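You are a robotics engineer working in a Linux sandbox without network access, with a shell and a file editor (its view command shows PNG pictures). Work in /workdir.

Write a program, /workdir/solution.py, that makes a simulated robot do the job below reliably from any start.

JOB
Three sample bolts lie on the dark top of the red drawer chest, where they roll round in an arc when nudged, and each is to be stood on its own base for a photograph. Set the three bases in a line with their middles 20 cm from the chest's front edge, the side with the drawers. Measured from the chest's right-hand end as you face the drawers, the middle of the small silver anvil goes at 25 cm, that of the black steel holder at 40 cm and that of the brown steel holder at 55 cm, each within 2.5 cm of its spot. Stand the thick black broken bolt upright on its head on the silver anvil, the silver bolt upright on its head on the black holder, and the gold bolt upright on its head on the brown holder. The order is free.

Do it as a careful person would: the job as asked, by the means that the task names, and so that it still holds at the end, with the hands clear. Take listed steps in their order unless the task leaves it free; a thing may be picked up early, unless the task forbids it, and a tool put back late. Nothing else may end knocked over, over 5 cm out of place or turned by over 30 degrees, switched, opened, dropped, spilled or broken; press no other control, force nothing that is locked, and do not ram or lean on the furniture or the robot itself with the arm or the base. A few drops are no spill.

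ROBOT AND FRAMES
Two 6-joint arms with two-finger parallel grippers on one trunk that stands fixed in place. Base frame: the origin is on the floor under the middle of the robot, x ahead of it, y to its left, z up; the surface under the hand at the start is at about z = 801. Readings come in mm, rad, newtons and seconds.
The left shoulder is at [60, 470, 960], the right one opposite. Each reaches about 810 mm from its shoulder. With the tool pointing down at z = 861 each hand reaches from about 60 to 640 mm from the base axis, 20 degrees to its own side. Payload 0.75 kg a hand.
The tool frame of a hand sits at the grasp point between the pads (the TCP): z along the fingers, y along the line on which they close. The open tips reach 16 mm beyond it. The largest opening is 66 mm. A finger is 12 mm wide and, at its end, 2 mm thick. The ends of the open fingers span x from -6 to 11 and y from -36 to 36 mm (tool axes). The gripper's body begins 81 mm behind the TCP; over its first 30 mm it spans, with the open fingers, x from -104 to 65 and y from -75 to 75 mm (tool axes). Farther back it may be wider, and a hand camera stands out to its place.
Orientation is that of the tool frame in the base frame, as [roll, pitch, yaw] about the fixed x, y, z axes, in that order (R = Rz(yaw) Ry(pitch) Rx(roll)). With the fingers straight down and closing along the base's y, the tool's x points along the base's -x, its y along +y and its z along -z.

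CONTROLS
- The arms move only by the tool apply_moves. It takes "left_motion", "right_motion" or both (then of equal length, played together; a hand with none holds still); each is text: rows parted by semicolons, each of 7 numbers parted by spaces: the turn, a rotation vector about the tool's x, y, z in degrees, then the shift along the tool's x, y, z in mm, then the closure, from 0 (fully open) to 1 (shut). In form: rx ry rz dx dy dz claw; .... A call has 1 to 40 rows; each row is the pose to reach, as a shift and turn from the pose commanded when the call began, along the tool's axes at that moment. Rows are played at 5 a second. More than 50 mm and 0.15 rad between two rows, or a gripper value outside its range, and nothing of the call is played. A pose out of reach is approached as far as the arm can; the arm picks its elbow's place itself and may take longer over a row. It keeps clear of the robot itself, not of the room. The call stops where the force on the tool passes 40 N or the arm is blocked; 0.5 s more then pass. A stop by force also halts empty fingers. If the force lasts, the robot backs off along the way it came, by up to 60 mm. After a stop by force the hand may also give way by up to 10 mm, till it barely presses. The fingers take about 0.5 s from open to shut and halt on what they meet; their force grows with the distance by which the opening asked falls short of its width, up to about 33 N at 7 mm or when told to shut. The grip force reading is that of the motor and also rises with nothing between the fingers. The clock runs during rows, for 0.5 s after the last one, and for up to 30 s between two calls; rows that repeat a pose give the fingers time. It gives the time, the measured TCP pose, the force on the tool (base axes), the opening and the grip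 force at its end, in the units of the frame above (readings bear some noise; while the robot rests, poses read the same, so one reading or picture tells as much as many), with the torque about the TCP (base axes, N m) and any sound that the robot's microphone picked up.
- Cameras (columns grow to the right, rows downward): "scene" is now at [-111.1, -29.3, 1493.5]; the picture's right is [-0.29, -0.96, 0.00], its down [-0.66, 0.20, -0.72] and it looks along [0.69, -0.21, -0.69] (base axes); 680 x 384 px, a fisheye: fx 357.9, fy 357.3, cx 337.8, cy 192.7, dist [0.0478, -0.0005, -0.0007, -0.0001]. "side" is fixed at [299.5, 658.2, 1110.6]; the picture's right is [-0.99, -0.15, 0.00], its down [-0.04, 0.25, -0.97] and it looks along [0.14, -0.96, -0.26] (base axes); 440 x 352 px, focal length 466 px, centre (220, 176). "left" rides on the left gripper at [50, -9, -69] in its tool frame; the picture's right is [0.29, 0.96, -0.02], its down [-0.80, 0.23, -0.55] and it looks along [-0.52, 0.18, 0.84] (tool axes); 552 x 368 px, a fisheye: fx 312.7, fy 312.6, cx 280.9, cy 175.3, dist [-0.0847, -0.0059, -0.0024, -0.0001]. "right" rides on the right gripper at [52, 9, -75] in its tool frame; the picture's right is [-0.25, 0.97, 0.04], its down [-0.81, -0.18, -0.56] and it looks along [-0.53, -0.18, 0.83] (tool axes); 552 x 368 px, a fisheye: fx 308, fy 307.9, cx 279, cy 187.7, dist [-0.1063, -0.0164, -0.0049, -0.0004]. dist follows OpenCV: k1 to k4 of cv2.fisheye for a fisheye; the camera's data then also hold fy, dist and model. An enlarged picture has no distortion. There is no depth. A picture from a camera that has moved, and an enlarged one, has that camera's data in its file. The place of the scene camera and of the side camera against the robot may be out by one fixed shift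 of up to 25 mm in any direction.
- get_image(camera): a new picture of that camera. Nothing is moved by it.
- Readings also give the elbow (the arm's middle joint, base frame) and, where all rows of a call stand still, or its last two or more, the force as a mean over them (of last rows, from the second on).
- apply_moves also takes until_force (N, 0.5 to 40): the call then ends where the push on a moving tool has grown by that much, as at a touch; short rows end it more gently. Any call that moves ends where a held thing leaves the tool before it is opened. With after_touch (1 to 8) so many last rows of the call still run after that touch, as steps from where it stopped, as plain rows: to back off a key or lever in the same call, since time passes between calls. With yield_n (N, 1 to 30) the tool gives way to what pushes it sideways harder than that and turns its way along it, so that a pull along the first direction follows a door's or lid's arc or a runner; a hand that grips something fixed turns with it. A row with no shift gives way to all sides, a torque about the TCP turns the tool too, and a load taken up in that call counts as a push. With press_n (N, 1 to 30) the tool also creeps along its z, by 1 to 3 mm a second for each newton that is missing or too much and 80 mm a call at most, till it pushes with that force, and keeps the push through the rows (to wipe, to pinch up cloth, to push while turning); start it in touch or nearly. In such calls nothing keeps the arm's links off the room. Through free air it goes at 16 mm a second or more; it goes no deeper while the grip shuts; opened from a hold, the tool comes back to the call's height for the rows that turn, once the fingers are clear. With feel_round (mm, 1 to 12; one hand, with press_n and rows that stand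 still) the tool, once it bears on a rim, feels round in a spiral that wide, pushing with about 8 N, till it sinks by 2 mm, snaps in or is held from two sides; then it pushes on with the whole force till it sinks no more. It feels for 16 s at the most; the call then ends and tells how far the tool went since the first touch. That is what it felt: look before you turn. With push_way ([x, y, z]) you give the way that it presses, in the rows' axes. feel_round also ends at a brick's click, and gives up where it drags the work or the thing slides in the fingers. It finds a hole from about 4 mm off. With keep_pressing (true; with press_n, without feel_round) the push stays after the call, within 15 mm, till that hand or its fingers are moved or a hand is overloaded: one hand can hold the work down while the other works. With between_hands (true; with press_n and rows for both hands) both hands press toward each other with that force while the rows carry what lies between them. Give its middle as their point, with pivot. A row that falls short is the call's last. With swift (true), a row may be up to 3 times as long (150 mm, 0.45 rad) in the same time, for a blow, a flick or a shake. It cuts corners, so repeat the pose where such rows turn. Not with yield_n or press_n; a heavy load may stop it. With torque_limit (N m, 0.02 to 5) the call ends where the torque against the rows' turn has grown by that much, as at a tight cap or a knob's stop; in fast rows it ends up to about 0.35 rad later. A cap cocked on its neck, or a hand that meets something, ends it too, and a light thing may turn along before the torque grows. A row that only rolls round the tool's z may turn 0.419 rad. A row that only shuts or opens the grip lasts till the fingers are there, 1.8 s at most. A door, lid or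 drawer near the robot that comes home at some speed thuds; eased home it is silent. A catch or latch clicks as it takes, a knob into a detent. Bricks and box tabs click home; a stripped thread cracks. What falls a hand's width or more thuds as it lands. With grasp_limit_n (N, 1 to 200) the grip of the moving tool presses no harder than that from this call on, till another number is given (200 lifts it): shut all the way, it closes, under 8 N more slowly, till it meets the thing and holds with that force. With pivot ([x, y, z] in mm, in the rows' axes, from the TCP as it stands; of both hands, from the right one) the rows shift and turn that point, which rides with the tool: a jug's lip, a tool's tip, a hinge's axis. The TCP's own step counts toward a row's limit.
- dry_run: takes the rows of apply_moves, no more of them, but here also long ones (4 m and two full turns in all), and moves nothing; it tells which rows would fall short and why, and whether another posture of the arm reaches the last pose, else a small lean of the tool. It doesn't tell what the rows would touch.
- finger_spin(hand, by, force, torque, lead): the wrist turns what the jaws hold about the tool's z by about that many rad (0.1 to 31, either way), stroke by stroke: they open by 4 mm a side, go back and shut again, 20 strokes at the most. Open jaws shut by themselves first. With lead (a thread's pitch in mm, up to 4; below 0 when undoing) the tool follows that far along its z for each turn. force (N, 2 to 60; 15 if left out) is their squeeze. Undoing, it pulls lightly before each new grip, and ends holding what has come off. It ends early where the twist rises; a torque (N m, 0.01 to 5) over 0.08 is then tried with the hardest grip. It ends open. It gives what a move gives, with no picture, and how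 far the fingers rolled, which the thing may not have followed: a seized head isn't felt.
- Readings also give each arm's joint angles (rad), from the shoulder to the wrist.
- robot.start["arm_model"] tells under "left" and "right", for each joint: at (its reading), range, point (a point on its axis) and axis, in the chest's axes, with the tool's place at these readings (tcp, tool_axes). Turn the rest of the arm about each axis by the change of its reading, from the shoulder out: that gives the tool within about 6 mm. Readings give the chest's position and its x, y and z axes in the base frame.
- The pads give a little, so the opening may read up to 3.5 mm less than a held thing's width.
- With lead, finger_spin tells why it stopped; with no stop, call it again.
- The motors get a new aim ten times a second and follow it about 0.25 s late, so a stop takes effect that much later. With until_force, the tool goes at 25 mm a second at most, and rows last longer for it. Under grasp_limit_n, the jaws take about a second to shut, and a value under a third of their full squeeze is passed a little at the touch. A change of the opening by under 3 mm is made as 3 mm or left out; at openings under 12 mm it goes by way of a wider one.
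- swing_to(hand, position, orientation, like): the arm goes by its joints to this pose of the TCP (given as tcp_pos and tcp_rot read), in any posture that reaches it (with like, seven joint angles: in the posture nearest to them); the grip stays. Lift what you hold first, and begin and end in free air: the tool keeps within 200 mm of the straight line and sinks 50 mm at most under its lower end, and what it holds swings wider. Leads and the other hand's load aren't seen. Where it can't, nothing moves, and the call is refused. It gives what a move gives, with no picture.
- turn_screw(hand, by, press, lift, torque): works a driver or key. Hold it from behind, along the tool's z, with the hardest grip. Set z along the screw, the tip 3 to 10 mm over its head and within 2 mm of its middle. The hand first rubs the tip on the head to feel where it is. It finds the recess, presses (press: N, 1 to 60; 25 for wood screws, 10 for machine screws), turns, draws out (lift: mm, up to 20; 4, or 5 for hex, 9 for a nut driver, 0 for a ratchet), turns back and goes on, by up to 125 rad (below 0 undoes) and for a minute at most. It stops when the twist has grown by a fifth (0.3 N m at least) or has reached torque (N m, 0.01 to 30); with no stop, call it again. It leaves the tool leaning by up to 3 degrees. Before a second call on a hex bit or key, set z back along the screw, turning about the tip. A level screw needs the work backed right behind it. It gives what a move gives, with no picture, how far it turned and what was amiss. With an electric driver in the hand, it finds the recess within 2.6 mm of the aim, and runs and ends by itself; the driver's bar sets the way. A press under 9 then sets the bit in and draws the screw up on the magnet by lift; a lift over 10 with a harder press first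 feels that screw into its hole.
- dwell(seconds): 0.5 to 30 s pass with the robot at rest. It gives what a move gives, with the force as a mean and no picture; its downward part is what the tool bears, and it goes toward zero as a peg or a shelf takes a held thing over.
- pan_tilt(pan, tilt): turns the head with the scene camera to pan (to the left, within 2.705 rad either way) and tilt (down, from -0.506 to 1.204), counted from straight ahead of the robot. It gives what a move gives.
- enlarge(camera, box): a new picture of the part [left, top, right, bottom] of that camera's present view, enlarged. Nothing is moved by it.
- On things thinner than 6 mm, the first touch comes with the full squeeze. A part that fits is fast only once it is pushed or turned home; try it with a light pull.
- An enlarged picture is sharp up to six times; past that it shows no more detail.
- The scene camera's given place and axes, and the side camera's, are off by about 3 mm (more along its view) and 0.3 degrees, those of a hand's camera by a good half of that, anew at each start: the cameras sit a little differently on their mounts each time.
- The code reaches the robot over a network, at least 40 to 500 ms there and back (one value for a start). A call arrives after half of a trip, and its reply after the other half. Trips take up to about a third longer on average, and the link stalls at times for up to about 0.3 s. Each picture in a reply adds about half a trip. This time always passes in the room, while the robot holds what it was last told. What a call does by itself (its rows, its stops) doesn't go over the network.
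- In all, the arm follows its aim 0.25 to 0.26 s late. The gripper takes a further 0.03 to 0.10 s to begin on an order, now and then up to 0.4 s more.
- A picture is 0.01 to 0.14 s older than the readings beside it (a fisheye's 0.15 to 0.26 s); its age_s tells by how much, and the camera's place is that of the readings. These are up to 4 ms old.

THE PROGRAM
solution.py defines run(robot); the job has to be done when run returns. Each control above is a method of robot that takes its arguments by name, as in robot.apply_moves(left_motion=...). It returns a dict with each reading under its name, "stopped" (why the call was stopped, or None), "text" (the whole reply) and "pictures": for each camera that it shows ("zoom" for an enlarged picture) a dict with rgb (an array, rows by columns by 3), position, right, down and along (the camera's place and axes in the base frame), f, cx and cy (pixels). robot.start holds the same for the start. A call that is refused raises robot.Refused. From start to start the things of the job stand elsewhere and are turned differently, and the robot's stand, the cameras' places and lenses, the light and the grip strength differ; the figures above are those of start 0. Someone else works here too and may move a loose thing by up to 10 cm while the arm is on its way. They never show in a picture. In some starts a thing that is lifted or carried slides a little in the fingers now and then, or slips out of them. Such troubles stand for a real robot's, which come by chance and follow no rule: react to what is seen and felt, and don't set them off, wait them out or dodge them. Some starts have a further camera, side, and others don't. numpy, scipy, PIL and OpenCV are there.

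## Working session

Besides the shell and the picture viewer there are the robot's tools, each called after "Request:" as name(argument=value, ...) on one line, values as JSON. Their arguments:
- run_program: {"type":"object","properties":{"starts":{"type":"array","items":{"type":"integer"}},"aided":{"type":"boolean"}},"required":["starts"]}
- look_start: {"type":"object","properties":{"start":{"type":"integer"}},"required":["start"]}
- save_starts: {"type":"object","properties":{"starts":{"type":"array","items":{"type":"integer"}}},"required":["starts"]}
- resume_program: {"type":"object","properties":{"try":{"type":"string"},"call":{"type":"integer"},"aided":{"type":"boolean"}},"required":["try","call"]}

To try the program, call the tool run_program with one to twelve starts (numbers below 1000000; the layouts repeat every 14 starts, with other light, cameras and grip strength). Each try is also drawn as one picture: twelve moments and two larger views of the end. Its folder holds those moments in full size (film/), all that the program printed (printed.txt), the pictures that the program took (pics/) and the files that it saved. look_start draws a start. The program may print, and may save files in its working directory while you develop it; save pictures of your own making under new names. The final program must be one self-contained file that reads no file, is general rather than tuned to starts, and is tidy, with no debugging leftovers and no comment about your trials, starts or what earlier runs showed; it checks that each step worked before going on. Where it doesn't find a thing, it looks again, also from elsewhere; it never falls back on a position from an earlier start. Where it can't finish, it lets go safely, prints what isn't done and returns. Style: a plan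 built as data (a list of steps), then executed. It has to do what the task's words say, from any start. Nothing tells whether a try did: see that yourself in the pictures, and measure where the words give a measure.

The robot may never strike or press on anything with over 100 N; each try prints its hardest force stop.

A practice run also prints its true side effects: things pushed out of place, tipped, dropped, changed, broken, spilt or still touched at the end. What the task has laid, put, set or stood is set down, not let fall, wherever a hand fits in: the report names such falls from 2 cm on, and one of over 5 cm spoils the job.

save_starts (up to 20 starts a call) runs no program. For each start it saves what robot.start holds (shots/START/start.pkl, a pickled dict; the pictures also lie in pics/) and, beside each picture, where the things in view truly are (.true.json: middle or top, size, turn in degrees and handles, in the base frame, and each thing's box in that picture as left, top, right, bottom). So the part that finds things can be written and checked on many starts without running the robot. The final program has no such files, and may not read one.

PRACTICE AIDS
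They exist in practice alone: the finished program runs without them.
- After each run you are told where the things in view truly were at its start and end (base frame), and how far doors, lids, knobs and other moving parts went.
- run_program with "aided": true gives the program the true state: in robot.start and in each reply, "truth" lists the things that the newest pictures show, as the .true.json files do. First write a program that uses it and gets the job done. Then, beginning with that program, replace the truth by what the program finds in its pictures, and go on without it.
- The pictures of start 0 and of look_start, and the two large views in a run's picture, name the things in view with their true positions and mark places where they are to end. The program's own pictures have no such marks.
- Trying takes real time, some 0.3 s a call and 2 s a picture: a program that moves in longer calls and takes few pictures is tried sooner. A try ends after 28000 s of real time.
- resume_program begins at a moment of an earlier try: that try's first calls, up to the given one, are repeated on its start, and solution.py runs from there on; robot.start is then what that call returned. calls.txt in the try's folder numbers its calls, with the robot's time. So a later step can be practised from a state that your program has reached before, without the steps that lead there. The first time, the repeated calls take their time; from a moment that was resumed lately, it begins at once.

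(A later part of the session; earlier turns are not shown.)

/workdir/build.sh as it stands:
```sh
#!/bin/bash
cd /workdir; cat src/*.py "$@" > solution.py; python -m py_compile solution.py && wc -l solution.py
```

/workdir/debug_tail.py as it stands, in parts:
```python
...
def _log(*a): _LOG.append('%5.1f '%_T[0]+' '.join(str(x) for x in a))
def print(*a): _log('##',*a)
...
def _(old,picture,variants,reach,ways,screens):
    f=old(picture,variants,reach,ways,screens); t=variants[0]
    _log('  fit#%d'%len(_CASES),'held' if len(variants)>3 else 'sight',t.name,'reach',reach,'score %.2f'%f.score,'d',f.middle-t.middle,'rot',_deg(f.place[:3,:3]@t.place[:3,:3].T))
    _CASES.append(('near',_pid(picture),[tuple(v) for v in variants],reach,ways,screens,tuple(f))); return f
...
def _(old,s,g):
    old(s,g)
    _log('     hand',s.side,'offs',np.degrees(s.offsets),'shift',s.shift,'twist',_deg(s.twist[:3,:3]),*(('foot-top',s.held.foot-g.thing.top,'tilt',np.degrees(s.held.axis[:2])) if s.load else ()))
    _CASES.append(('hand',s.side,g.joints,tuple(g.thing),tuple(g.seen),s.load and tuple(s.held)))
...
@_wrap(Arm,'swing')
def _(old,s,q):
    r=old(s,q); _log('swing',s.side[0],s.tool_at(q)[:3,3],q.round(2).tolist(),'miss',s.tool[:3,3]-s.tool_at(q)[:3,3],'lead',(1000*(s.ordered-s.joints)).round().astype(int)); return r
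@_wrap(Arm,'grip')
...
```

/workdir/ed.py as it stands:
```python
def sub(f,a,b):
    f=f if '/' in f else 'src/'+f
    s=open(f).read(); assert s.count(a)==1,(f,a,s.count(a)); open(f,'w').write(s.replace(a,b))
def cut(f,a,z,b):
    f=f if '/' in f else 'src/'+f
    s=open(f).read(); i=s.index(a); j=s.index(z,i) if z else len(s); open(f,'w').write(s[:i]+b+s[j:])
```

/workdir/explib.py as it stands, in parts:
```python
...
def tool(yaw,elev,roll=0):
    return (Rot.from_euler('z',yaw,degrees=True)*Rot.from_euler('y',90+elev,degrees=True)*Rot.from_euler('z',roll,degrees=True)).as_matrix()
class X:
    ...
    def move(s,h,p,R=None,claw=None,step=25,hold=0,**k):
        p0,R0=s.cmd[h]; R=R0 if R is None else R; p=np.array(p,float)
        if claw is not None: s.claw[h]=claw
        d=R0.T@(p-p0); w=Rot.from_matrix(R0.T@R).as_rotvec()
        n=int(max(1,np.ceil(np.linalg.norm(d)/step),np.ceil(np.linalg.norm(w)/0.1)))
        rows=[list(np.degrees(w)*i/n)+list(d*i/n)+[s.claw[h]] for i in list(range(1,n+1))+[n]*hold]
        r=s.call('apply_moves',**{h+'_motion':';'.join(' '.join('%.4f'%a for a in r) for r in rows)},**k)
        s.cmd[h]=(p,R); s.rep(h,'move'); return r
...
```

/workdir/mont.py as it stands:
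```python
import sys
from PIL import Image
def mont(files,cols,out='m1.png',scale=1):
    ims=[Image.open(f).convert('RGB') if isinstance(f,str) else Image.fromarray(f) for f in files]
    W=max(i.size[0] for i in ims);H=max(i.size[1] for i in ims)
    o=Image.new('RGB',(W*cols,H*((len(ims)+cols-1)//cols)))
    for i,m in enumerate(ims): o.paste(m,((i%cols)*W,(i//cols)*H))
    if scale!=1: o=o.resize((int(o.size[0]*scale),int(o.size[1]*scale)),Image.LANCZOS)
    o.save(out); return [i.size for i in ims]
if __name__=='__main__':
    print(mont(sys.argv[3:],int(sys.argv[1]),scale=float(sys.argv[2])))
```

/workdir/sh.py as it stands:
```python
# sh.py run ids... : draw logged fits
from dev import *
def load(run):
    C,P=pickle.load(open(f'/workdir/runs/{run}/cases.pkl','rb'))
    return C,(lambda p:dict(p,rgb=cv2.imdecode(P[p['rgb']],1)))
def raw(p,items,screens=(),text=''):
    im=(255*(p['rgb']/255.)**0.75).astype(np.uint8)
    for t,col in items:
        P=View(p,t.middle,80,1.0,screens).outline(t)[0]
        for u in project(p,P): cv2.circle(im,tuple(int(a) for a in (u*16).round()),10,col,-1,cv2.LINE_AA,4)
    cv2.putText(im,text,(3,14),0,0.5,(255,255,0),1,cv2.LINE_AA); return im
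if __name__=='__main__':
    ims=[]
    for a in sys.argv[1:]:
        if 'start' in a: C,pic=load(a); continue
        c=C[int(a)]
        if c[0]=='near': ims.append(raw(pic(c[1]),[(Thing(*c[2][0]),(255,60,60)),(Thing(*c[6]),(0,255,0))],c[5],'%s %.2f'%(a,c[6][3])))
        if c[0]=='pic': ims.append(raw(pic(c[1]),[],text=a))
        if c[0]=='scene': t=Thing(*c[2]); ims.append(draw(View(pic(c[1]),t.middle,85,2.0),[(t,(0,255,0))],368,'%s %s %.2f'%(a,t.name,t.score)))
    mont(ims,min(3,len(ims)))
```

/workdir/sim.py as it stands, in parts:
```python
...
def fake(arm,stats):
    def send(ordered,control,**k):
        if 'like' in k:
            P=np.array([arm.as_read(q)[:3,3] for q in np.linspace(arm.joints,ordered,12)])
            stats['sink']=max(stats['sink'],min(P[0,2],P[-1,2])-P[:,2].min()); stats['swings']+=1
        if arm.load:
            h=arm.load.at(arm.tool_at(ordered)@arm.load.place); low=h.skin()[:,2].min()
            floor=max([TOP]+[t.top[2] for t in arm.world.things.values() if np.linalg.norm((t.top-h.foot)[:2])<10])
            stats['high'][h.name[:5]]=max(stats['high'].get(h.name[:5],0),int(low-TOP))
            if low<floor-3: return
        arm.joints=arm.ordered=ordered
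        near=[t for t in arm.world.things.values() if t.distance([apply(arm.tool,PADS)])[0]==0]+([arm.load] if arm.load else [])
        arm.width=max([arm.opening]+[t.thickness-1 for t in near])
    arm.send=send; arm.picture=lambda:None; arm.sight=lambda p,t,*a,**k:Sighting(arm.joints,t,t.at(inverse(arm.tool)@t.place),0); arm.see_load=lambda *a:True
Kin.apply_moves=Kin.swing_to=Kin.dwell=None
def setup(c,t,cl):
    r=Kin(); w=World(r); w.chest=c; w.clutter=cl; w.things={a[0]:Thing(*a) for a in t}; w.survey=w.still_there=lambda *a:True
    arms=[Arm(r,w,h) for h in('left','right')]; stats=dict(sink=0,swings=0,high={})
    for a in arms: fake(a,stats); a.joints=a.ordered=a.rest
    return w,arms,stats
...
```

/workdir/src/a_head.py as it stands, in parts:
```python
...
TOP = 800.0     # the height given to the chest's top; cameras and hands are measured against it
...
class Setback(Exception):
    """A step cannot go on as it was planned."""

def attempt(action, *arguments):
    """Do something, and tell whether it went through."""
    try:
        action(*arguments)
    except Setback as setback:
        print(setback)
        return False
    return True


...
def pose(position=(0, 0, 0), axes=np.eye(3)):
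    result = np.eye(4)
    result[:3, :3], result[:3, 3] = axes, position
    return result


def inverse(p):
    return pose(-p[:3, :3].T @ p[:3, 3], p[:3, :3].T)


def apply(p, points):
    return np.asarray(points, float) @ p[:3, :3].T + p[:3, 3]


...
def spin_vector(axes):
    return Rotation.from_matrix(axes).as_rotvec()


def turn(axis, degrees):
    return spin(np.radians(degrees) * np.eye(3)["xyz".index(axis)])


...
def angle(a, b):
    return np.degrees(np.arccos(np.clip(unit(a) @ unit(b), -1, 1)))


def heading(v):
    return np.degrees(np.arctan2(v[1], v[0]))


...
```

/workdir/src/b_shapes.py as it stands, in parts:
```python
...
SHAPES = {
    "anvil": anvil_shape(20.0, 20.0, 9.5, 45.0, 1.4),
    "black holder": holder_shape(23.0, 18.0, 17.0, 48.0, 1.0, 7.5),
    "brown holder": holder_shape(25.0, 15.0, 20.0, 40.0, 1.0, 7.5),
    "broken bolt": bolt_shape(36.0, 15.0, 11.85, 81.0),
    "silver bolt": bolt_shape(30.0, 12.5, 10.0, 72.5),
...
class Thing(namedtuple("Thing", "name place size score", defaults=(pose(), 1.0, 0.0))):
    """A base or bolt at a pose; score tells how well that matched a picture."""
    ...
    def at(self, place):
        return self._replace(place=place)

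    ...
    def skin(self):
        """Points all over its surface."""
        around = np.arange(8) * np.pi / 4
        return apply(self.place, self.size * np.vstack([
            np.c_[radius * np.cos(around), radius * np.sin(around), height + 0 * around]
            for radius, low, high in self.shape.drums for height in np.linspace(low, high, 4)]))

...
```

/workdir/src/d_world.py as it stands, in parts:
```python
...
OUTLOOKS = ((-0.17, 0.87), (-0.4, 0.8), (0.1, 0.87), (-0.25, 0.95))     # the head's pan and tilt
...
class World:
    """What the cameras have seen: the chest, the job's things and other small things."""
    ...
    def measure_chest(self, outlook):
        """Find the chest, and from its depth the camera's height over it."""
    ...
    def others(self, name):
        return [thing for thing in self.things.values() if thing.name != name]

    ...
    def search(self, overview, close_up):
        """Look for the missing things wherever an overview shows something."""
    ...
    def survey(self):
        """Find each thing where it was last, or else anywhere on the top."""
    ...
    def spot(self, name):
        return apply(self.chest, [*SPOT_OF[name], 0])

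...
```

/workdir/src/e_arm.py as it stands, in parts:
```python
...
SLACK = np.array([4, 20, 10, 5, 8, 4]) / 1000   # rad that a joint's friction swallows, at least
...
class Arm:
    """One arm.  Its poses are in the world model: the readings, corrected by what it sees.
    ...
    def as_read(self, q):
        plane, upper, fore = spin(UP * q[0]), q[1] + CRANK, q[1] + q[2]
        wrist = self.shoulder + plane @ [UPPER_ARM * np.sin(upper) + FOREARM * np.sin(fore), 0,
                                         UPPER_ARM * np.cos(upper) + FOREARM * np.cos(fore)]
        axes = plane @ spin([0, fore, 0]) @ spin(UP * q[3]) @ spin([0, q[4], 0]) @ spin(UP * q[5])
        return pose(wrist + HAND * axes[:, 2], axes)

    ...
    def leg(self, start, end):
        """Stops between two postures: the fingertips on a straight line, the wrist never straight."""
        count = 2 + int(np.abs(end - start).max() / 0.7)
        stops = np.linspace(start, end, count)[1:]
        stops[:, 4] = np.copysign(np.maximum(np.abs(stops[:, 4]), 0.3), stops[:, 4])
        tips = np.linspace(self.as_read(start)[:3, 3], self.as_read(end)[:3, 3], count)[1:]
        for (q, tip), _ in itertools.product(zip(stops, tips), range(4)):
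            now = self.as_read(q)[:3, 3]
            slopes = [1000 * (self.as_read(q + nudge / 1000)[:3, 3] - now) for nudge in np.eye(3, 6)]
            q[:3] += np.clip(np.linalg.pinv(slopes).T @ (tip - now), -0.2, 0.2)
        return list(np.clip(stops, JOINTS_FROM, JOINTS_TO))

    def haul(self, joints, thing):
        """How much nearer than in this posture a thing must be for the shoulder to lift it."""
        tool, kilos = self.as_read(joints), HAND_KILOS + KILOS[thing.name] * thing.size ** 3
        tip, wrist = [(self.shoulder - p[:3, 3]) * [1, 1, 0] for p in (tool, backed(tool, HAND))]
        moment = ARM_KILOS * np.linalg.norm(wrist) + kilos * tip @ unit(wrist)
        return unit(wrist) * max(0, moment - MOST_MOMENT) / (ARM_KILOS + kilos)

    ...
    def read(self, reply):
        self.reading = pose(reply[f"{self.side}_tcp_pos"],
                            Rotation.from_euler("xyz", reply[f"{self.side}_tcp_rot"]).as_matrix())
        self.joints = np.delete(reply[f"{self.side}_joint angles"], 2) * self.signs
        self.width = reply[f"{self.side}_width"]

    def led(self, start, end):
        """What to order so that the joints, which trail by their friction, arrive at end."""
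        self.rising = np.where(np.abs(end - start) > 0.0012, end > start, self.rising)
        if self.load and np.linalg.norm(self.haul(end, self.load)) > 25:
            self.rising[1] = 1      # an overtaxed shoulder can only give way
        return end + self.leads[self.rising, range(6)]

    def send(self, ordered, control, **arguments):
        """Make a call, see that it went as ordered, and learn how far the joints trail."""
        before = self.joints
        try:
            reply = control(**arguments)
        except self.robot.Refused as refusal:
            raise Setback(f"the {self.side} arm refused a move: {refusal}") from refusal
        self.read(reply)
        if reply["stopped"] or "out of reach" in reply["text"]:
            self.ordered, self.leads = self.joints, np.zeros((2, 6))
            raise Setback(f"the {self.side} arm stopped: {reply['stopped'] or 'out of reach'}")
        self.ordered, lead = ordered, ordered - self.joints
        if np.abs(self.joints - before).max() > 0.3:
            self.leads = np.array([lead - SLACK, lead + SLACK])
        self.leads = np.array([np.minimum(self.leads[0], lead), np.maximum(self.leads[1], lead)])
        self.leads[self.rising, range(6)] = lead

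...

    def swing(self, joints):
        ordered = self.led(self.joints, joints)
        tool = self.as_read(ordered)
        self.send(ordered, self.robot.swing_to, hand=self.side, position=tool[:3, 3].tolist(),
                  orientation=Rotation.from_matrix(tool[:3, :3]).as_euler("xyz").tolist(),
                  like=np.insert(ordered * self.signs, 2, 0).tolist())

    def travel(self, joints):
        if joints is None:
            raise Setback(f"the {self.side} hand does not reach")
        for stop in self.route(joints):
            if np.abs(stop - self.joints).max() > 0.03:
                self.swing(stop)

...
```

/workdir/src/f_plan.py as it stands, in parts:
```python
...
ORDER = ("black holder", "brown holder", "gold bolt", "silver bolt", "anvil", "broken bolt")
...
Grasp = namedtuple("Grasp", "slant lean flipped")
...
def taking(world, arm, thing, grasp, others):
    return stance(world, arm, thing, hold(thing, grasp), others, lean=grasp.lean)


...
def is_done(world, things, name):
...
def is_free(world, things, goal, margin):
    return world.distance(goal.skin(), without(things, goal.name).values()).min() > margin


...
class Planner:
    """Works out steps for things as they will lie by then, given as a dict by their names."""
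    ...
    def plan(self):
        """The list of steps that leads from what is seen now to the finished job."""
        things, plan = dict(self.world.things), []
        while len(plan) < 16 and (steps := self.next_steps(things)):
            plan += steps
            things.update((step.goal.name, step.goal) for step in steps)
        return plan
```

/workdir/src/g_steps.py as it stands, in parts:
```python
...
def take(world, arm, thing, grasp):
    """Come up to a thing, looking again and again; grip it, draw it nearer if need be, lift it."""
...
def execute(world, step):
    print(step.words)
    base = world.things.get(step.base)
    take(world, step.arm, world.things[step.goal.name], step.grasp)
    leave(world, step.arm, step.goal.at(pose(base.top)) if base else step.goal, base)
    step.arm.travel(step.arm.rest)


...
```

```bash
cd /workdir && cat > expS.py <<'E'

def run(robot):
    arm = Arm(robot, None, 'right'); q0=arm.joints+np.array([3,-52,3,-14,-6,7])/1000
    print(arm.joints,arm.reading[:3,3])
    def sw(q,like=True):
        t=arm.as_read(np.array(q))
        try:
            r=robot.swing_to(hand='right',position=t[:3,3].tolist(),orientation=Rotation.from_matrix(t[:3,:3]).as_euler('xyz').tolist(),like=np.insert(q,2,0).tolist())
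            arm.read(r); return 'ok %d'%arm.reading[2,3]
        except robot.Refused as e: return 'REF' if 'no way' in str(e) else str(e)
    b=np.array([0.52,0.38,2.02,-0.9,-0.31,1.49])
    for name,q in [('same',b),('half',(b+q0)/2),('3/4',(3*b+q0)/4),('up10',b-[0,.02,0,0,0,0]),('up25',b-[0,.05,0,0,0,0]),('up50',b-[0,.1,0,0,0,0]),('up100',b-[0,.2,0,0,0,0]),
                   ('right20',b-[.04,0,0,0,0,0]),('right50',b-[.1,0,0,0,0,0]),('right100',b-[.2,0,0,0,0,0]),('roll+.5',b+[0,0,0,0,0,.5]),('roll-.5',b-[0,0,0,0,0,.5]),('same',b)]:
        r=sw(q); print(name,r,sw(q0) if r!='REF' else '')
E
./build.sh expS.py
```

```text
1527 solution.py
```

Request:
resume_program(try="015_start37", call=311)

```text
start 37: the program ran to its end; ended at 422 s after 26 calls; force stops 0; side effects: none; picture: runs/018_start37/film.png
truly, at the start (base frame, mm): threaded bolt holder middle [559.0, -19.0, 820.0], turned -144.0 degrees; fixture chest top top [445.0, 433.0, 796.0], turned -86.0 degrees; m-twenty hex bolt middle [437.0, -189.0, 809.0], turned -86.0 degrees; small spare anvil middle [526.0, -279.0, 817.0], turned 120.0 degrees; broken bolt middle [476.0, -367.0, 811.0], turned -86.0 degrees; threaded bolt holder middle [568.0, 242.0, 816.0], turned -141.0 degrees; m-twenty hex bolt middle [426.0, 231.0, 809.0], turned -86.0 degrees; m-twenty wedges drawer middle [434.0, -244.0, 677.0], slid to 0.0 (shut 0.0, open 240.0); m-sixteen washer middle [641.0, -210.0, 797.0], turned -59.0 degrees; m-sixteen wedges drawer middle [363.0, 202.0, 677.0], slid to 38.3 (shut 0.0, open 240.0); wedge test plate middle [374.0, 204.0, 651.0], turned -86.0 degrees; wedge test plate middle [388.0, 98.0, 652.0], turned -86.0 degrees; wedge test plate middle [361.0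, 319.0, 650.0], turned -86.0 degrees
truly, at the end (base frame, mm): threaded bolt holder middle [515.0, -63.0, 820.0], turned -146.0 degrees; fixture chest top top [445.0, 433.0, 796.0], turned -86.0 degrees; m-twenty hex bolt middle [543.0, -365.0, 809.0], turned -135.0 degrees; small spare anvil middle [526.0, -279.0, 817.0], turned 120.0 degrees; broken bolt middle [476.0, -367.0, 811.0], turned -86.0 degrees; threaded bolt holder middle [502.0, 83.0, 816.0], turned -175.0 degrees; m-twenty hex bolt middle [501.0, 83.0, 873.0], turned 140.0 degrees; m-sixteen washer middle [641.0, -210.0, 797.0], turned -59.0 degrees; m-twenty wedges drawer middle [434.0, -244.0, 677.0], slid to 0.0 (shut 0.0, open 240.0); impact record sheet middle [421.0, 632.0, 796.0], its own corners [[316.0, 483.0, 796.0], [526.0, 484.0, 796.0], [525.0, 781.0, 796.0], [316.0, 780.0, 796.0]], 100% lying open; m-twenty holders drawer middle [434.0, -244.0, 539.0], slid to 0.0 (shut 0.0, open 240.0); wedge test plate middle [388.0, 98.0, 652.0], turned -86.0 degrees; m-twelve wedges drawer middle [369.0, 653.0, 677.0], slid to 0.0 (shut 0.0, open 240.0); wedge test plate middle [361.0, 319.0, 650.0], turned -86.0 degrees; m-sixteen wedges drawer middle [363.0, 202.0, 677.0], slid to 38.3 (shut 0.0, open 240.0); wedge test plate middle [374.0, 204.0, 651.0], turned -86.0 degrees
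truly, parts that move: m-twenty wedges drawer slides from 0 (shut) to 240 (open) mm: 0 at the start, 0 to 0 on the way, 0 at the end; m-sixteen wedges drawer slides from 0 (shut) to 240 (open) mm: 38.3 at the start, 38.3 to 38.3 on the way, 38.3 at the end; m-twelve wedges drawer slides from 0 (shut) to 240 (open) mm: 0 at the start, 0 to 0 on the way, 0 at the end; m-twenty holders drawer slides from 0 (shut) to 240 (open) mm: 0 at the start, 0 to 0 on the way, 0 at the end; m-sixteen washers drawer slides from 0 (shut) to 240 (open) mm: 46.7 at the start, 46.7 to 46.7 on the way, 46.7 at the end; m-twenty washers drawer slides from 0 (shut) to 240 (open) mm: 28.9 at the start, 28.9 to 28.9 on the way, 28.9 at the end
[ 0.642  0.389  1.864 -0.169  0.304  1.812] [ 476.6 -171.   860. ]
same ok 877 ok 859
half ok 876 ok 860
3/4 ok 881 ok 860
up10 ok 882 ok 860
up25 ok 885 ok 864
up50 ok 912 ok 879
up100 ok 966 ok 879
right20 ok 879 ok 860
right50 ok 878 ok 860
right100 ok 879 ok 860
roll+.5 ok 878 ok 860
roll-.5 ok 879 ok 860
same ok 878 ok 860
```

```bash
cd /workdir && cat > expS.py <<'E'

def run(robot):
    world = World(robot)
    arms = [Arm(robot, world, side) for side in ("left", "right")]
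    for arm in arms: attempt(arm.swing, arm.rest)
    world.measure_chest(OUTLOOKS[0]); world.survey(); arm=arms[1]
    take(world,arm,world.things['silver bolt'],Grasp(15,0,0))
    def sw(q):
        arm.leads[:,3]=arm.leads[:,5]=0
        try: arm.swing(np.array(q,float)); return '%d'%arm.reading[2,3]
        except Setback as e: return 'REF' if 'no way' in str(e) else str(e)
    pairs=[([0.4,1.87,-0.2,0.3,1.82],[0.38,2.02,-0.9,-0.31,1.49]),([0.15,2.24,-0.65,0.41,-0.73],[0.1,2.32,-0.67,0.0,-0.12]),([0.39,1.87,-0.53,0.3,1.33],[0.31,2.08,-0.89,-0.31,0.71]),
           ([0.41,1.84,-0.12,0.3,1.28],[0.34,2.1,-0.14,-0.31,0.68]),([0.41,1.84,-0.12,0.3,0.2],[0.34,2.1,-0.14,-0.31,0.1])]
    print(sw([0.9,0.3,1.87,-0.2,0.3,0.8]),arm.tool[:3,3]-arm.reading[:3,3])
    for lift in (0.12,0.08,0.04,0.0):
        out=[]
        for a,b in pairs:
            a,b=np.r_[0.92,a],np.r_[0.85,b]; a[1]-=lift; b[1]+=0.02-lift
            out.append(' '.join((sw(a),sw(b),sw((a+b)/2),sw(b))))
        print(lift,out,arm.width)
E
./build.sh expS.py
```

```text
1533 solution.py
```

Request:
run_program(starts=[37])

```text
start 37: the program ran to its end; ended at 136 s after 120 calls; force stops 0; side effects: lot2635 bolt is still touched; picture: runs/019_start37/film.png
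truly, at the start (base frame, mm): threaded bolt holder middle [559.0, -19.0, 820.0], turned -144.0 degrees; fixture chest top top [445.0, 433.0, 796.0], turned -86.0 degrees; m-twenty hex bolt middle [437.0, -189.0, 809.0], turned -86.0 degrees; small spare anvil middle [526.0, -279.0, 817.0], turned 120.0 degrees; broken bolt middle [476.0, -367.0, 811.0], turned -86.0 degrees; threaded bolt holder middle [568.0, 242.0, 816.0], turned -141.0 degrees; m-twenty hex bolt middle [426.0, 231.0, 809.0], turned -86.0 degrees; m-twenty wedges drawer middle [434.0, -244.0, 677.0], slid to 0.0 (shut 0.0, open 240.0); m-sixteen washer middle [641.0, -210.0, 797.0], turned -59.0 degrees; m-sixteen wedges drawer middle [363.0, 202.0, 677.0], slid to 38.3 (shut 0.0, open 240.0); wedge test plate middle [374.0, 204.0, 651.0], turned -86.0 degrees; wedge test plate middle [388.0, 98.0, 652.0], turned -86.0 degrees; wedge test plate middle [361.0, 319.0, 650.0], turned -86.0 degrees
truly, at the end (base frame, mm): threaded bolt holder middle [559.0, -19.0, 820.0], turned -144.0 degrees; fixture chest top top [445.0, 433.0, 796.0], turned -86.0 degrees; m-twenty hex bolt middle [401.0, -78.0, 872.0], turned -24.0 degrees; small spare anvil middle [526.0, -279.0, 817.0], turned 120.0 degrees; broken bolt middle [476.0, -367.0, 811.0], turned -86.0 degrees; threaded bolt holder middle [568.0, 242.0, 816.0], turned -141.0 degrees; m-twenty hex bolt middle [426.0, 231.0, 809.0], turned -86.0 degrees; m-twenty wedges drawer middle [434.0, -244.0, 677.0], slid to 0.0 (shut 0.0, open 240.0); wedge test plate middle [388.0, 98.0, 652.0], turned -86.0 degrees; m-sixteen washer middle [641.0, -210.0, 797.0], turned -59.0 degrees; impact record sheet middle [421.0, 632.0, 796.0], its own corners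 [[316.0, 483.0, 796.0], [526.0, 484.0, 796.0], [525.0, 781.0, 796.0], [316.0, 780.0, 796.0]], 100% lying open; m-sixteen wedges drawer middle [363.0, 202.0, 677.0], slid to 38.3 (shut 0.0, open 240.0); wedge test plate middle [374.0, 204.0, 651.0], turned -86.0 degrees; m-twenty holders drawer middle [434.0, -244.0, 539.0], slid to 0.0 (shut 0.0, open 240.0); m-twelve wedges drawer middle [369.0, 653.0, 677.0], slid to 0.0 (shut 0.0, open 240.0); wedge test plate middle [361.0, 319.0, 650.0], turned -86.0 degrees
truly, parts that move: m-twenty wedges drawer slides from 0 (shut) to 240 (open) mm: 0 at the start, 0 to 0 on the way, 0 at the end; m-sixteen wedges drawer slides from 0 (shut) to 240 (open) mm: 38.3 at the start, 38.3 to 38.3 on the way, 38.3 at the end; m-twelve wedges drawer slides from 0 (shut) to 240 (open) mm: 0 at the start, 0 to 0 on the way, 0 at the end; m-twenty holders drawer slides from 0 (shut) to 240 (open) mm: 0 at the start, 0 to 0 on the way, 0 at the end; m-twenty washers drawer slides from 0 (shut) to 240 (open) mm: 28.9 at the start, 28.9 to 28.9 on the way, 28.9 at the end
908 [10.0774766  -8.5487435  15.35851868]
0.12 ['914 REF 930 934', 'REF REF REF REF', '921 REF 939 947', 'REF 948 924 932', '921 933 927 939'] 18.2
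0.08 ['REF 918 908 915', 'REF REF REF REF', '899 REF 914 927', 'REF 929 901 911', '899 910 906 919'] 18.2
0.04 ['REF 896 887 893', 'REF REF REF REF', '879 REF 892 906', 'REF 908 880 886', '878 890 884 897'] 18.5
0.0 ['REF 876 864 870', 'REF REF REF REF', '854 REF 875 886', 'REF 887 860 868', '857 869 864 877'] 18.5
```

```bash
cd /workdir && cat > t22.py <<'E'
from sh import *
import re
class R: 
    start={f'{s}_{k}':v for s in('left','right') for k,v in(('tcp_pos',[0,0,0]),('tcp_rot',[0,0,0]),('joint angles',[0]*7),('width',66))}
A={s:Arm(R,None,s) for s in('left','right')}
rows=[]
for d in sorted(glob.glob('runs/01[0-5]_*')):
    C,pic=load(d[5:])
    rows+=[(d[5:],c[1],c[3],c[6],'ok') for c in C if c[0]=='move' and c[9]=='swing_to' and c[8] and not d.startswith('runs/014')]
    last=None
    for l in open(d+'/log.txt'):
        if m:=re.search(r'swing ([lr]) \[.*?\] (\[.*?\]).*lead \[(.*)\]',l): last=np.array(eval(m[2]))+np.array(m[3].split(),float)/1000
        if m:=re.search(r'!! refused swing_to (.*)',l):
            k=eval(m[1]); a=A[k['hand']]; rows.append((d[5:],k['hand'],last,np.delete(k['like'],2)*a.signs,'REF'))
pickle.dump(rows,open('loaded.pkl','wb'))
E
python t22.py; cat > t23.py <<'E'
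from sh import *
class R: 
    start={f'{s}_{k}':v for s in('left','right') for k,v in(('tcp_pos',[0,0,0]),('tcp_rot',[0,0,0]),('joint angles',[0]*7),('width',66))}
A={s:Arm(R,None,s) for s in('left','right')}
F={'ok':[],'REF':[]}
for run,s,a,b,k in pickle.load(open('loaded.pkl','rb')):
    T=np.array([A[s].as_read(q) for q in np.linspace(a,b,21)]); g=T[:,2,:3]
    tot=angle(g[0],g[-1]); ex=max(angle(g[0],x) for x in g)-tot; det=max(angle(g[0],x)+angle(x,g[-1]) for x in g)-tot
    rv=np.degrees(spin_vector(T[0,:3,:3].T@T[-1,:3,:3]))
    F[k].append([tot,ex,det,np.linalg.norm(rv),*np.abs(rv),*np.abs(b-a)[3:]*57.3,min(abs(a[4]),abs(b[4]))*57.3,a[4]*b[4]<0,abs(g[0,1])*100,abs(g[-1,1])*100])
np.set_printoptions(precision=0)
print('tot ex det rot rx ry rz d4 d5 d6 q5 cross gy0 gy1');print(np.array(F['REF']).round().astype(int)); O=np.array(F['ok']); print(len(O)); print(np.percentile(O,[5,50,90,97,100],axis=0).round().astype(int))
print(O[np.argsort(-O[:,0])[:14]].round().astype(int))
E
python t23.py
```

```text
tot ex det rot rx ry rz d4 d5 d6 q5 cross gy0 gy1
[[34  0  0 43  8 15 39  1 23 35  0  0 49 47]
 [30  0  0 31  4 26 16 17 37 25  9  1 45 42]
 [41  0  1 65 11  3 64 34 14 33  4  1 64 49]
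 [34  0  0 41 11 15 37  0 25 34  3  1 50 56]
 [38  0  0 45  9 19 40 23 24 21  2  1 50 49]
 [35  0  0 42  8 15 38  1 21 35  4  0 49 56]
 [37  0  1 59 20  5 55 37 34 23 17  1 61 63]
 [30  0  0 58 24  9 52 20 34 35 17  1 38  1]
 [42  0  1 60 24  1 55 20 36 39 18  1 58 64]
 [30  0  0 42 20 10 36  1 35 34 17  1 54 46]
 [38  0  1 59 22  5 55 38 34 22 17  1 61 65]
 [31  0  1 59 24 10 53 21 34 35 17  1 38  1]
 [35  0  0 54 16 16 49 21 34 33 17  1 39  3]
 [35  0  1 58 22  3 54 39 35 19 17  1 59 58]
 [36  0  1 59 24  5 53 23 35 31 17  1 59 61]
 [40  0  1 58 24  3 53 17 38 39 18  1 56 60]]
340
[[ 0  0  0  0  0  0  0  0  1  0  6  0  1  0]
 [21  0  0 26  5 16 11  8 30  5 27  0  5  4]
 [32  0  0 37 13 30 29 18 39 29 78  1 16 15]
 [38  0  1 60 20 32 58 22 40 35 87  1 51 51]
 [45  3  6 63 44 34 62 40 56 41 97  1 61 61]]
[[45  0  1 63 13  7 62 39 11 22 17  0  1 61]
 [44  0  1 63 16  6 61 37 14 23 17  0  1 61]
 [44  0  1 63 15  8 61 40 14 19 17  0  5 59]
 [44  0  1 63 16  8 61 40 14 19 17  0 59  4]
 [39  0  1 59 13  0 58 17 16 40 17  0  2 59]
 [39  0  1 57 12  5 55 21 17 33 17  0  7 58]
 [38  0  1 58 16 16 53 16 34 41 17  1 41  6]
 [38  0  1 61 18  2 58 20 23 39 19  0  1 58]
 [38  0  1 62  9  5 61 28  5 30 23  0 52  0]
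 [38  0  1 61  5  7 60 29  6 29 16  0 38 52]
 [38  0  1 62 11  5 61 28  7 30 24  0 51  1]
 [37  0  1 58  0  5 57 18  0 39 17  0 59 41]
 [37  0  1 60  1  2 60 20  1 35 16  0 61 38]
 [37  0  1 60  6  7 60 28  7 30 17  0 37 51]]
```

```bash
cd /workdir && cat > t24.py <<'E'
from sh import *
L=[]
for d in sorted(glob.glob('runs/01[0135]_*')):
    C,pic=load(d[5:])
    L+=[np.r_[1000*(c[6]-c[7]),c[7][4]] for c in C if c[0]=='move']
L=np.array(L); M=L[np.abs(L[:,6])>0.28,:6]; print(len(M)); print(np.percentile(np.abs(M),[50,99,99.8,100],axis=0).round())
E
python t24.py
```

```text
5207
[[ 2. 12.  8.  4.  5.  4.]
 [ 8. 68. 21. 19. 19. 20.]
 [ 9. 71. 25. 27. 23. 26.]
 [11. 72. 33. 34. 42. 36.]]
```

```bash
cd /workdir && cat > e1.py <<'E'
from ed import *
sub('e_arm.py','np.abs(stops[:, 4]), 0.3)','np.abs(stops[:, 4]), 0.15)')
sub('a_head.py','''def attempt(''','''class Refusal(Setback):
    """The robot did not begin a move."""


def attempt(''')
sub('e_arm.py','raise Setback(f"the {self.side} arm refused','raise Refusal(f"the {self.side} arm refused')
sub('e_arm.py','self.ordered, lead = ordered, ordered - self.joints','self.ordered, lead = ordered, np.clip(ordered - self.joints, -8 * SLACK, 8 * SLACK)')
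cut('e_arm.py','    def swing(self','    def travel(','''    def swing(self, joints, halvings=2):
        """Go by the joints to a posture; a swing that is refused is made in two halves."""
        ordered = self.led(self.joints, joints)
        tool = self.as_read(ordered)
        try:
            self.send(ordered, self.robot.swing_to, hand=self.side, position=tool[:3, 3].tolist(),
                      orientation=Rotation.from_matrix(tool[:3, :3]).as_euler("xyz").tolist(),
                      like=np.insert(ordered * self.signs, 2, 0).tolist())
        except Refusal:
            if not halvings:
                raise
            for stop in ((self.joints + joints) / 2, joints):
                self.swing(stop, halvings - 1)

''')
sub('./debug_tail.py','''def _(old,s,q):
    r=old(s,q); _log('swing\'''','''def _(old,s,q,*a):
    r=old(s,q,*a); _log('swing\'''')
sub('./sim.py','arm.see_load=lambda *a:True','arm.see_load=lambda *a:True; arm.see_resting=lambda b:b')
E
python e1.py; ./rep 015 '*' '## stand|resting' | grep -v -E 'reach 6 score|refused|did not get' | cut -c1-120
```

```text
== 015_start36
143.5 ## stand the gold bolt on the brown holder
186.1 ## TEST drop gold bolt
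192.9 ## test
203.0 ## stand the gold bolt on the brown holder
284.2 off [('gold', '2.3 -0.5 -0.')]
284.2 ## stand the gold bolt on the brown holder
358.6 off [('gold', '6.3 0.4 0.')]
358.6 ## stand the gold bolt on the brown holder
432.6 off [('gold', '2.3 0.2 -0.')]
432.6 ## stand the gold bolt on the brown holder
499.2 resting#459 gold bolt 0.59 hand [2.5 -2.8 -1.5] scene [0. -1.6] tilt [-0.7 0.1] base [0.3 -0.1]
514.4 ## stand the silver bolt on the black holder
557.4 ## TEST drop silver bolt
564.0 ## test
572.8 ## stand the silver bolt on the black holder
658.3 resting#611 silver bolt 0.54 hand [1.2 0.1 -1.3] scene [0. -0.9] tilt [-0.9 0.1] base [-0.3 -0.1]
734.9 ## stand the broken bolt on the anvil
778.1 ## TEST drop broken bolt
784.6 ## test
794.8 ## move the broken bolt to a handier place
881.3 off [('broke', '7.6 -6.2 0.')]
881.3 ## stand the broken bolt on the anvil
952.9 resting#898 broken bolt 0.64 hand [0.2 1.9 1.3] scene [-1.6 1.7] tilt [3.7 -1.] base [0. 0.]
969.5 ## Done: each bolt stands on its base.
== 015_start37
135.3 ## stand the gold bolt on the brown holder
171.4 ## TEST drop gold bolt
176.9 ## test
185.3 ## stand the gold bolt on the brown holder
266.4 resting#310 gold bolt 0.54 hand [0.5 -0.8 -0.7] scene [-2.7 0.8] tilt [-0.2 0.2] base [-0.2 -0.3]
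280.9 off [('gold', '-3.1 0.4 0.')]
280.9 ## stand the silver bolt on the black holder
321.9 ## TEST drop silver bolt
327.5 ## test
345.7 ## stand the silver bolt on the black holder
415.3 off [('silve', '-2.5 1.4 0.')]
415.3 ## stand the silver bolt on the black holder
493.5 resting#549 silver bolt 0.67 hand [0.5 0.4 -1.2] scene [-1.5 -0.9] tilt [0.3 0.1] base [0.6 0.2]
558.0 ## stand the broken bolt on the anvil
595.8 ## TEST drop broken bolt
601.1 ## test
609.4 ## move the broken bolt to a handier place
681.9 off [('broke', '1.9 3.7 -0.')]
681.9 ## stand the broken bolt on the anvil
735.6 resting#817 broken bolt 0.59 hand [0.3 -1.1 -0.5] scene [-0.2 0.3] tilt [2.6 -0.4] base [0. 0.]
750.0 ## Done: each bolt stands on its base.
```

```bash
cd /workdir && cat t16.py; cat > t25.py <<'E'
from dev import *
W=pickle.load(open('worlds.pkl','rb'))
C=np.array([[*apply(c,[200,400,0])[:2],heading(c[:3,0])] for c,t,cl in W.values()]); print('chest',C.min(0),C.max(0)); print(C.T.round())
for n in SHAPES:
    P=np.array([apply(inverse(c),Thing(*a).foot)[:2] for c,t,cl in W.values() for a in t if a[0]==n]); print(n,P.min(0).round(),P.max(0).round())
print([[tuple(apply(inverse(c),x)[:2].round().astype(int).tolist()) for x in cl] for c,t,cl in W.values()])
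E
python t25.py
```

```text
# random mishaps: is there still a whole plan, and does it run kinematically?
from sim import *
import builtins
W=pickle.load(open('worlds.pkl','rb'))
def case(seed):
    g=np.random.default_rng(seed); s=list(W)[seed%15]; w,arms,stats=setup(*W[s]); k=g.integers(6)
    for n in ORDER[:k]:
        w.things[n]=w.things[n].at(pose(w.spot(n) if n in SPOT_OF else w.things[BASE_OF[n]].top))
    n=ORDER[k]; t=w.things[n]; goal=w.spot(BASE_OF.get(n,n)); kind=g.choice(['moved','slip','topple'] if t.is_bolt else ['moved','slip','tip'])
    while True:
        a=g.uniform(0,6.28); u=np.array([np.cos(a),np.sin(a),0])
        if kind=='moved': new=t.moved(u*g.uniform(40,100))
        else:
            p=goal+u*g.uniform(35,90) if kind=='topple' else t.middle+(goal-t.middle)*g.uniform()+u*g.uniform(0,40)
            new=t.resting(t.is_bolt or kind=='tip',g.uniform(0,360)).moved(p*[1,1,0])
        c=apply(inverse(w.chest),new.skin())
        if c[:,:2].min()>10 and is_free(w,w.things,new,20 if kind=='moved' else 0.5): break
    w.things[n]=new
    return s,n,kind,w,arms,stats
if __name__=='__main__':
  for seed in eval(sys.argv[1]):
    s,n,kind,w,arms,stats=case(seed); t=w.things[n]; gap=w.distance(t.skin(),w.others(n)).min(); t0=time.time(); plan=Planner(w,arms).plan(); dt=time.time()-t0; msg=''
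    try:
        for st in plan: execute(w,st)
    except Setback as e: msg='SETBACK %s: %s'%(st.words,e)
    und=[x[:5] for x in SHAPES if not is_done(w,w.things,x)]
    builtins.print(seed,s,n[:5],kind,apply(inverse(w.chest),t.middle)[:2].astype(int),'hd %.0f gap %.0f'%(heading(t.axis),gap),'%.0fs'%dt,' '.join(st.words[0]+':'+st.goal.name[:5]+str(tuple(st.grasp)).replace(' ','') for st in plan if st.words[0] in 'mt'),'UNDONE %s'%und if und else 'ok',msg,flush=True)
chest [ 454.52 -204.07   -5.6 ] [522.82 -58.08   6.6 ]
[[ 469.  517.  455.  459.  508.  491.  467.  523.  461.  522.  496.  494.  490.  466.  480.]
 [-108. -150.  -58. -197. -164. -132. -139.  -80. -123.  -69. -107. -119.  -85. -146. -204.]
 [   0.    1.    3.   -6.   -4.   -1.   -1.    2.   -0.    4.    7.   -3.    1.   -3.   -5.]]
anvil [197.  40.] [307. 186.]
black holder [159. 395.] [309. 534.]
brown holder [189. 617.] [318. 698.]
broken bolt [97. 99.] [ 99. 101.]
silver bolt [ 78. 278.] [ 80. 282.]
gold bolt [ 98. 696.] [100. 705.]
[[(349, 241)], [(153, 949), (321, 217)], [(309, 229), (349, 391)], [(235, 949), (329, 247)], [(185, 949), (263, 157), (349, 9)], [(317, 9), (323, 187)], [(349, 221)], [(227, 949), (273, 145)], [(235, 949), (299, 245), (349, 71)], [(187, 949), (319, 243)], [(327, 241)], [(227, 949), (349, 221), (349, 523)], [(275, 251)], [(177, 949), (327, 243)], [(155, 949), (329, 247)]]
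```

```bash
cd /workdir && cat > t26.py <<'E'
# random layouts, with one thing moved when its turn comes
from sim import *
import builtins
W=pickle.load(open('worlds.pkl','rb'))
RG={'anvil':((170,35),(320,195)),'black holder':((150,380),(320,545)),'brown holder':((170,600),(325,720))}
def case(seed):
    g=np.random.default_rng(seed); c0,t0,_=W[0]
    c=pose([g.uniform(445,535),g.uniform(-215,-45),TOP],turn('z',g.uniform(-7,7)))@pose([-200,-400,0])
    T=[Thing(*a) for a in t0]; T=[t.at(c@(pose([*g.uniform(*RG[t.name]),0]) if t.name in RG else inverse(c0)@t.place)) for t in T]
    w,arms,stats=setup(c,[tuple(t) for t in T],[apply(c,[g.uniform(260,345),g.uniform(140,255),0])])
    return g,w,arms,stats
if __name__=='__main__':
  for seed in eval(sys.argv[1]):
    g,w,arms,stats=case(seed); n=g.choice(ORDER); msg=''; words=[]; t0=time.time(); moved=False; haul=0
    try:
        for _ in range(2):
            for st in Planner(w,arms).plan():
                if st.goal.name==n and not moved:
                    while not moved:
                        a=g.uniform(0,6.28); new=w.things[n].moved(np.array([np.cos(a),np.sin(a),0])*g.uniform(50,100))
                        moved=apply(inverse(w.chest),new.skin())[:,:2].min()>5 and is_free(w,w.things,new,8)
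                    w.things[n]=new; break
                th=w.things[st.goal.name]; haul=max(haul,np.linalg.norm(st.arm.haul(taking(w,st.arm,th,st.grasp,w.others(th.name))[1],th)))
                execute(w,st)
                if st.words[0] in 'mt': words.append(st.words[0]+':'+st.goal.name[:5])
    except Setback as e: msg='SETBACK %s: %s'%(st.words,e)
    und=['%s%s'%(x[:5],w.things[x].foot[:2].astype(int)) for x in SHAPES if not is_done(w,w.things,x)]
    builtins.print(seed,n[:5],apply(inverse(w.chest),new.middle)[:2].astype(int),'%.0fs haul %.0f'%(time.time()-t0,haul),*words,'UNDONE %s'%und if und else 'ok',msg,flush=True)
E
export OMP_NUM_THREADS=1; (timeout 560 python t26.py 'range(0,120,2)' > t26a.out 2>&1 &  timeout 560 python t26.py 'range(1,120,2)' > t26b.out 2>&1; wait); cat t26?.out | wc -l; cat t26?.out | grep -v -E 'haul [0-9]{1,2} ok'
```

```text
84
0 anvil [315  85] 18s haul 78 m:gold  ok 
6 broke [237 109] 5s haul 24 m:broke ok 
10 black [ 94 430] 36s haul 0 m:brown ok 
12 gold  [182 747] 9s haul 0 m:gold  ok 
18 silve [197 233] 6s haul 33 m:silve ok 
22 silve [ 49 284] 16s haul 53 m:gold  ok 
26 anvil [270 113] 14s haul 33 m:gold  ok 
44 gold  [226 670] 12s haul 42 m:gold  ok 
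46 silve [132 231] 29s haul 30 m:brown m:gold  ok 
60 silve [ 58 227] 39s haul 27 m:brown m:gold  ok 
62 silve [134 344] 8s haul 26 m:silve ok 
64 gold  [123 653] 29s haul 40 m:gold  ok 
66 brown [303 679] 21s haul 48 m:gold  ok 
68 brown [260 662] 15s haul 0 m:black ok 
72 brown [192 600] 38s haul 35 m:gold  ok 
80 silve [ 70 235] 39s haul 14 m:gold  m:gold  ok 
9 broke [230 101] 12s haul 43 m:broke ok 
13 gold  [201 735] 8s haul 0 m:gold  ok 
17 gold  [223 753] 29s haul 31 m:brown m:gold  ok 
25 black [153 447] 22s haul 1 m:brown m:gold  ok 
27 silve [182 214] 14s haul 91 m:gold  ok 
31 anvil [148 218] 7s haul 23 m:gold  ok 
33 silve [170 320] 12s haul 0 m:silve ok 
35 broke [205  84] 6s haul 0 m:broke ok 
41 gold  [ 93 761] 17s haul 84 m:black ok 
43 gold  [117 765] 26s haul 3 m:brown ok 
51 gold  [181 779] 30s haul 7 m:brown m:gold  ok 
55 gold  [199 726] 16s haul 17 m:gold  ok 
57 gold  [225 665] 12s haul 0 m:gold  ok 
59 gold  [189 757] 17s haul 0 m:gold  ok 
67 gold  [173 619] 21s haul 22 m:brown m:gold  ok 
Traceback (most recent call last):
  File "/workdir/t26.py", line 27, in <module>
    und=['%s%s'%(x[:5],w.things[x].foot[:2].astype(int)) for x in SHAPES if not is_done(w,w.things,x)]
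                       ~~~~~~~~^^^
KeyError: 'broken bolt'
```

```bash
cd /workdir && sed -i "s/w.things\[x\].foot\[:2\].astype(int))/w.things.get(x,Thing(x)).foot[:2].astype(int))/" t26.py && python t26.py '[69]'; cat > t27.py <<'E'
from t26 import *
g,w,arms,stats=case(69)
builtins.print(w.spot('anvil'),w.spot('black holder'),heading(w.chest[:3,0]))
E
python t27.py
```

```text
69 black [304 380] 5s haul 7 ok 
[ 510.59 -274.84  800.  ] [ 497.23 -125.44  800.  ] 5.109463223017529
```

```bash
cd /workdir && s=$(( $(grep -E '^[0-9]+ ' t26b.out | tail -1 | cut -d' ' -f1) + 2 )); python t26.py "[$s]"; sed -i "s/case(69)/case($s)/" t27.py; python t27.py
```

```text
[ 506.35 -271.01  800.  ] [ 515.73 -121.3   800.  ] -3.5855652426518647Traceback (most recent call last):
  File "/workdir/t26.py", line 28, in <module>
    builtins.print(seed,n[:5],apply(inverse(w.chest),new.middle)[:2].astype(int),'%.0fs haul %.0f'%(time.time()-t0,haul),*words,'UNDONE %s'%und if und else 'ok',msg,flush=True)
                                                     ^^^
NameError: name 'new' is not defined
```

```bash
cd /workdir && sed -i "s/moved=False; haul=0/moved=False; haul=0; new=w.things[n]/" t26.py; s=$(( $(grep -E '^[0-9]+ ' t26b.out | tail -1 | cut -d' ' -f1) + 2 )); python t26.py "[$s]"; cat > t27.py <<E
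from t26 import *
g,w,arms,stats=case($s)
for n,t in w.things.items(): builtins.print(n,t.foot.round(),apply(inverse(w.chest),t.foot).round())
import traceback
for st in Planner(w,arms).plan():
    builtins.print(st.words,st.arm.side,st.grasp)
    try: execute(w,st)
    except Setback: builtins.print([f.name for f in traceback.extract_tb(sys.exc_info()[2])],st.arm.joints,st.arm.tool[:3,3]); break
E
python t27.py
```

```text
77 anvil [183  94] 8s haul 0 UNDONE ['anvil[ 480 -424]', 'broke[0 0]'] SETBACK move the broken bolt to a handier place: the right hand has no free way
gold bolt [435. 189. 816.] [100. 705.  16.]
silver bolt [ 388. -232.  816.] [ 80. 282.  16.]
broken bolt [ 397. -414.  819.] [ 99. 101.  19.]
black holder [525. -89. 800.] [207. 433.   0.]
brown holder [565. 172. 800.] [230. 696.   0.]
anvil [ 480. -425.  800.] [184.  95.   0.]
set the black holder on its spot right Grasp(slant=60, lean=0, flipped=0)
set the brown holder on its spot left Grasp(slant=60, lean=0, flipped=0)
stand the gold bolt on the brown holder left Grasp(slant=15, lean=0, flipped=0)
stand the silver bolt on the black holder right Grasp(slant=15, lean=0, flipped=0)
move the broken bolt to a handier place right Grasp(slant=-10, lean=0, flipped=0)
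['<module>', 'execute', 'leave', 'set_on_top', 'travel', 'route'] [ 0.15  0.22  2.02 -0.02  0.82  0.23] [ 431.82 -415.93  853.55]
```

```bash
cd /workdir && grep -hE '^[0-9]+ ' t26?.out | grep -c ' ok'; cat > t28.py <<'E'
import glob,re,sys,numpy as np
for d in sorted(glob.glob('runs/%s_*/log.txt'%sys.argv[1])):
    seqs=[];name=None
    for l in open(d):
        if re.search(r'## (set|stand|move|take) ',l): seqs.append([l.split()[4],[]])
        if m:=re.search(r'([\d.]+) +load at (\S+) \[(.*)\] slant (\S+) side (\S+)',l): seqs[-1][1].append([float(m[1]),float(m[2]),float(m[3].split()[0]),float(m[3].split()[2]),float(m[4])])
    out=[]
    for n,s in seqs:
        s=np.array(s)
        for a,b in zip(s,s[1:]):
            if np.abs((b-a)[1:4]).max()>2 or abs(b[4]-a[4])>4: out.append('%s t%d %s'%(n,b[0],(b-a)[1:].round().astype(int)))
    print(d[5:-8],'; '.join(out))
E
python t28.py '0[01][01359]'
```

```text
79
005_start0 
009_start2 silver t232 [ 0  0  0 -4]; broken t353 [3 0 1 0]
009_start3 gold t328 [  1   0   4 -10]; gold t338 [-1  0 -3  7]; silver t461 [-2  1 -1  5]; silver t470 [ 3  0  0 -7]; broken t570 [ 2 -1  2 -5]; broken t577 [-1  0 -1  4]; broken t582 [ 0  0 -1  4]; broken t586 [ 1 -1  3 -7]; broken t592 [-1  0 -2  5]
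009_start4 silver t544 [ 1 -1  2 -5]; silver t564 [ 2  0  4 -8]; silver t578 [-1  0 -5  9]; silver t650 [ 2 -1  3 -7]; silver t659 [-1  1 -2  5]; silver t681 [ 2  0  1 -5]; broken t792 [ 3 -1  3 -7]; broken t797 [-1  1 -3  6]; broken t813 [ 2  0  3 -8]; broken t823 [ 0  0 -2  6]; broken t833 [ 1  0  2 -6]; broken t848 [-1  0 -2  6]
009_start5 gold t178 [ 1 -1  3 -7]; gold t189 [-1  1 -3  7]; gold t269 [ 2 -1  3 -6]; gold t281 [-2  0 -2  6]
010_start10 silver t362 [ 2  0 -2 -1]; silver t364 [-2  0  2  1]; silver t369 [ 2  1 -3 -1]; silver t375 [-2  0  2  1]
010_start11 
010_start4 gold t340 [-1 -1  2  2]
010_start7 
011_start20 
011_start22 
011_start23 
011_start26 
011_start27 
011_start31 silver t371 [-1 -1  2  4]; silver t376 [ 1  1 -2 -2]; silver t393 [-2 -2  4  3]; silver t398 [ 2  2 -5  1]
013_start108 gold t273 [ 1  0  1 -4]
013_start109 
013_start113 silver t228 [-1 -1  2  2]
013_start22 
013_start32 
013_start33 silver t283 [-1 -1  2  2]; silver t290 [ 1  1 -3  0]
015_start36 gold t179 [ 0  0 -2 -6]; silver t550 [-2  0 -3  8]
015_start37 gold t242 [ 1  0  2 -5]; gold t247 [-1  0 -2  5]; silver t462 [ 3  1 -7 -5]
```

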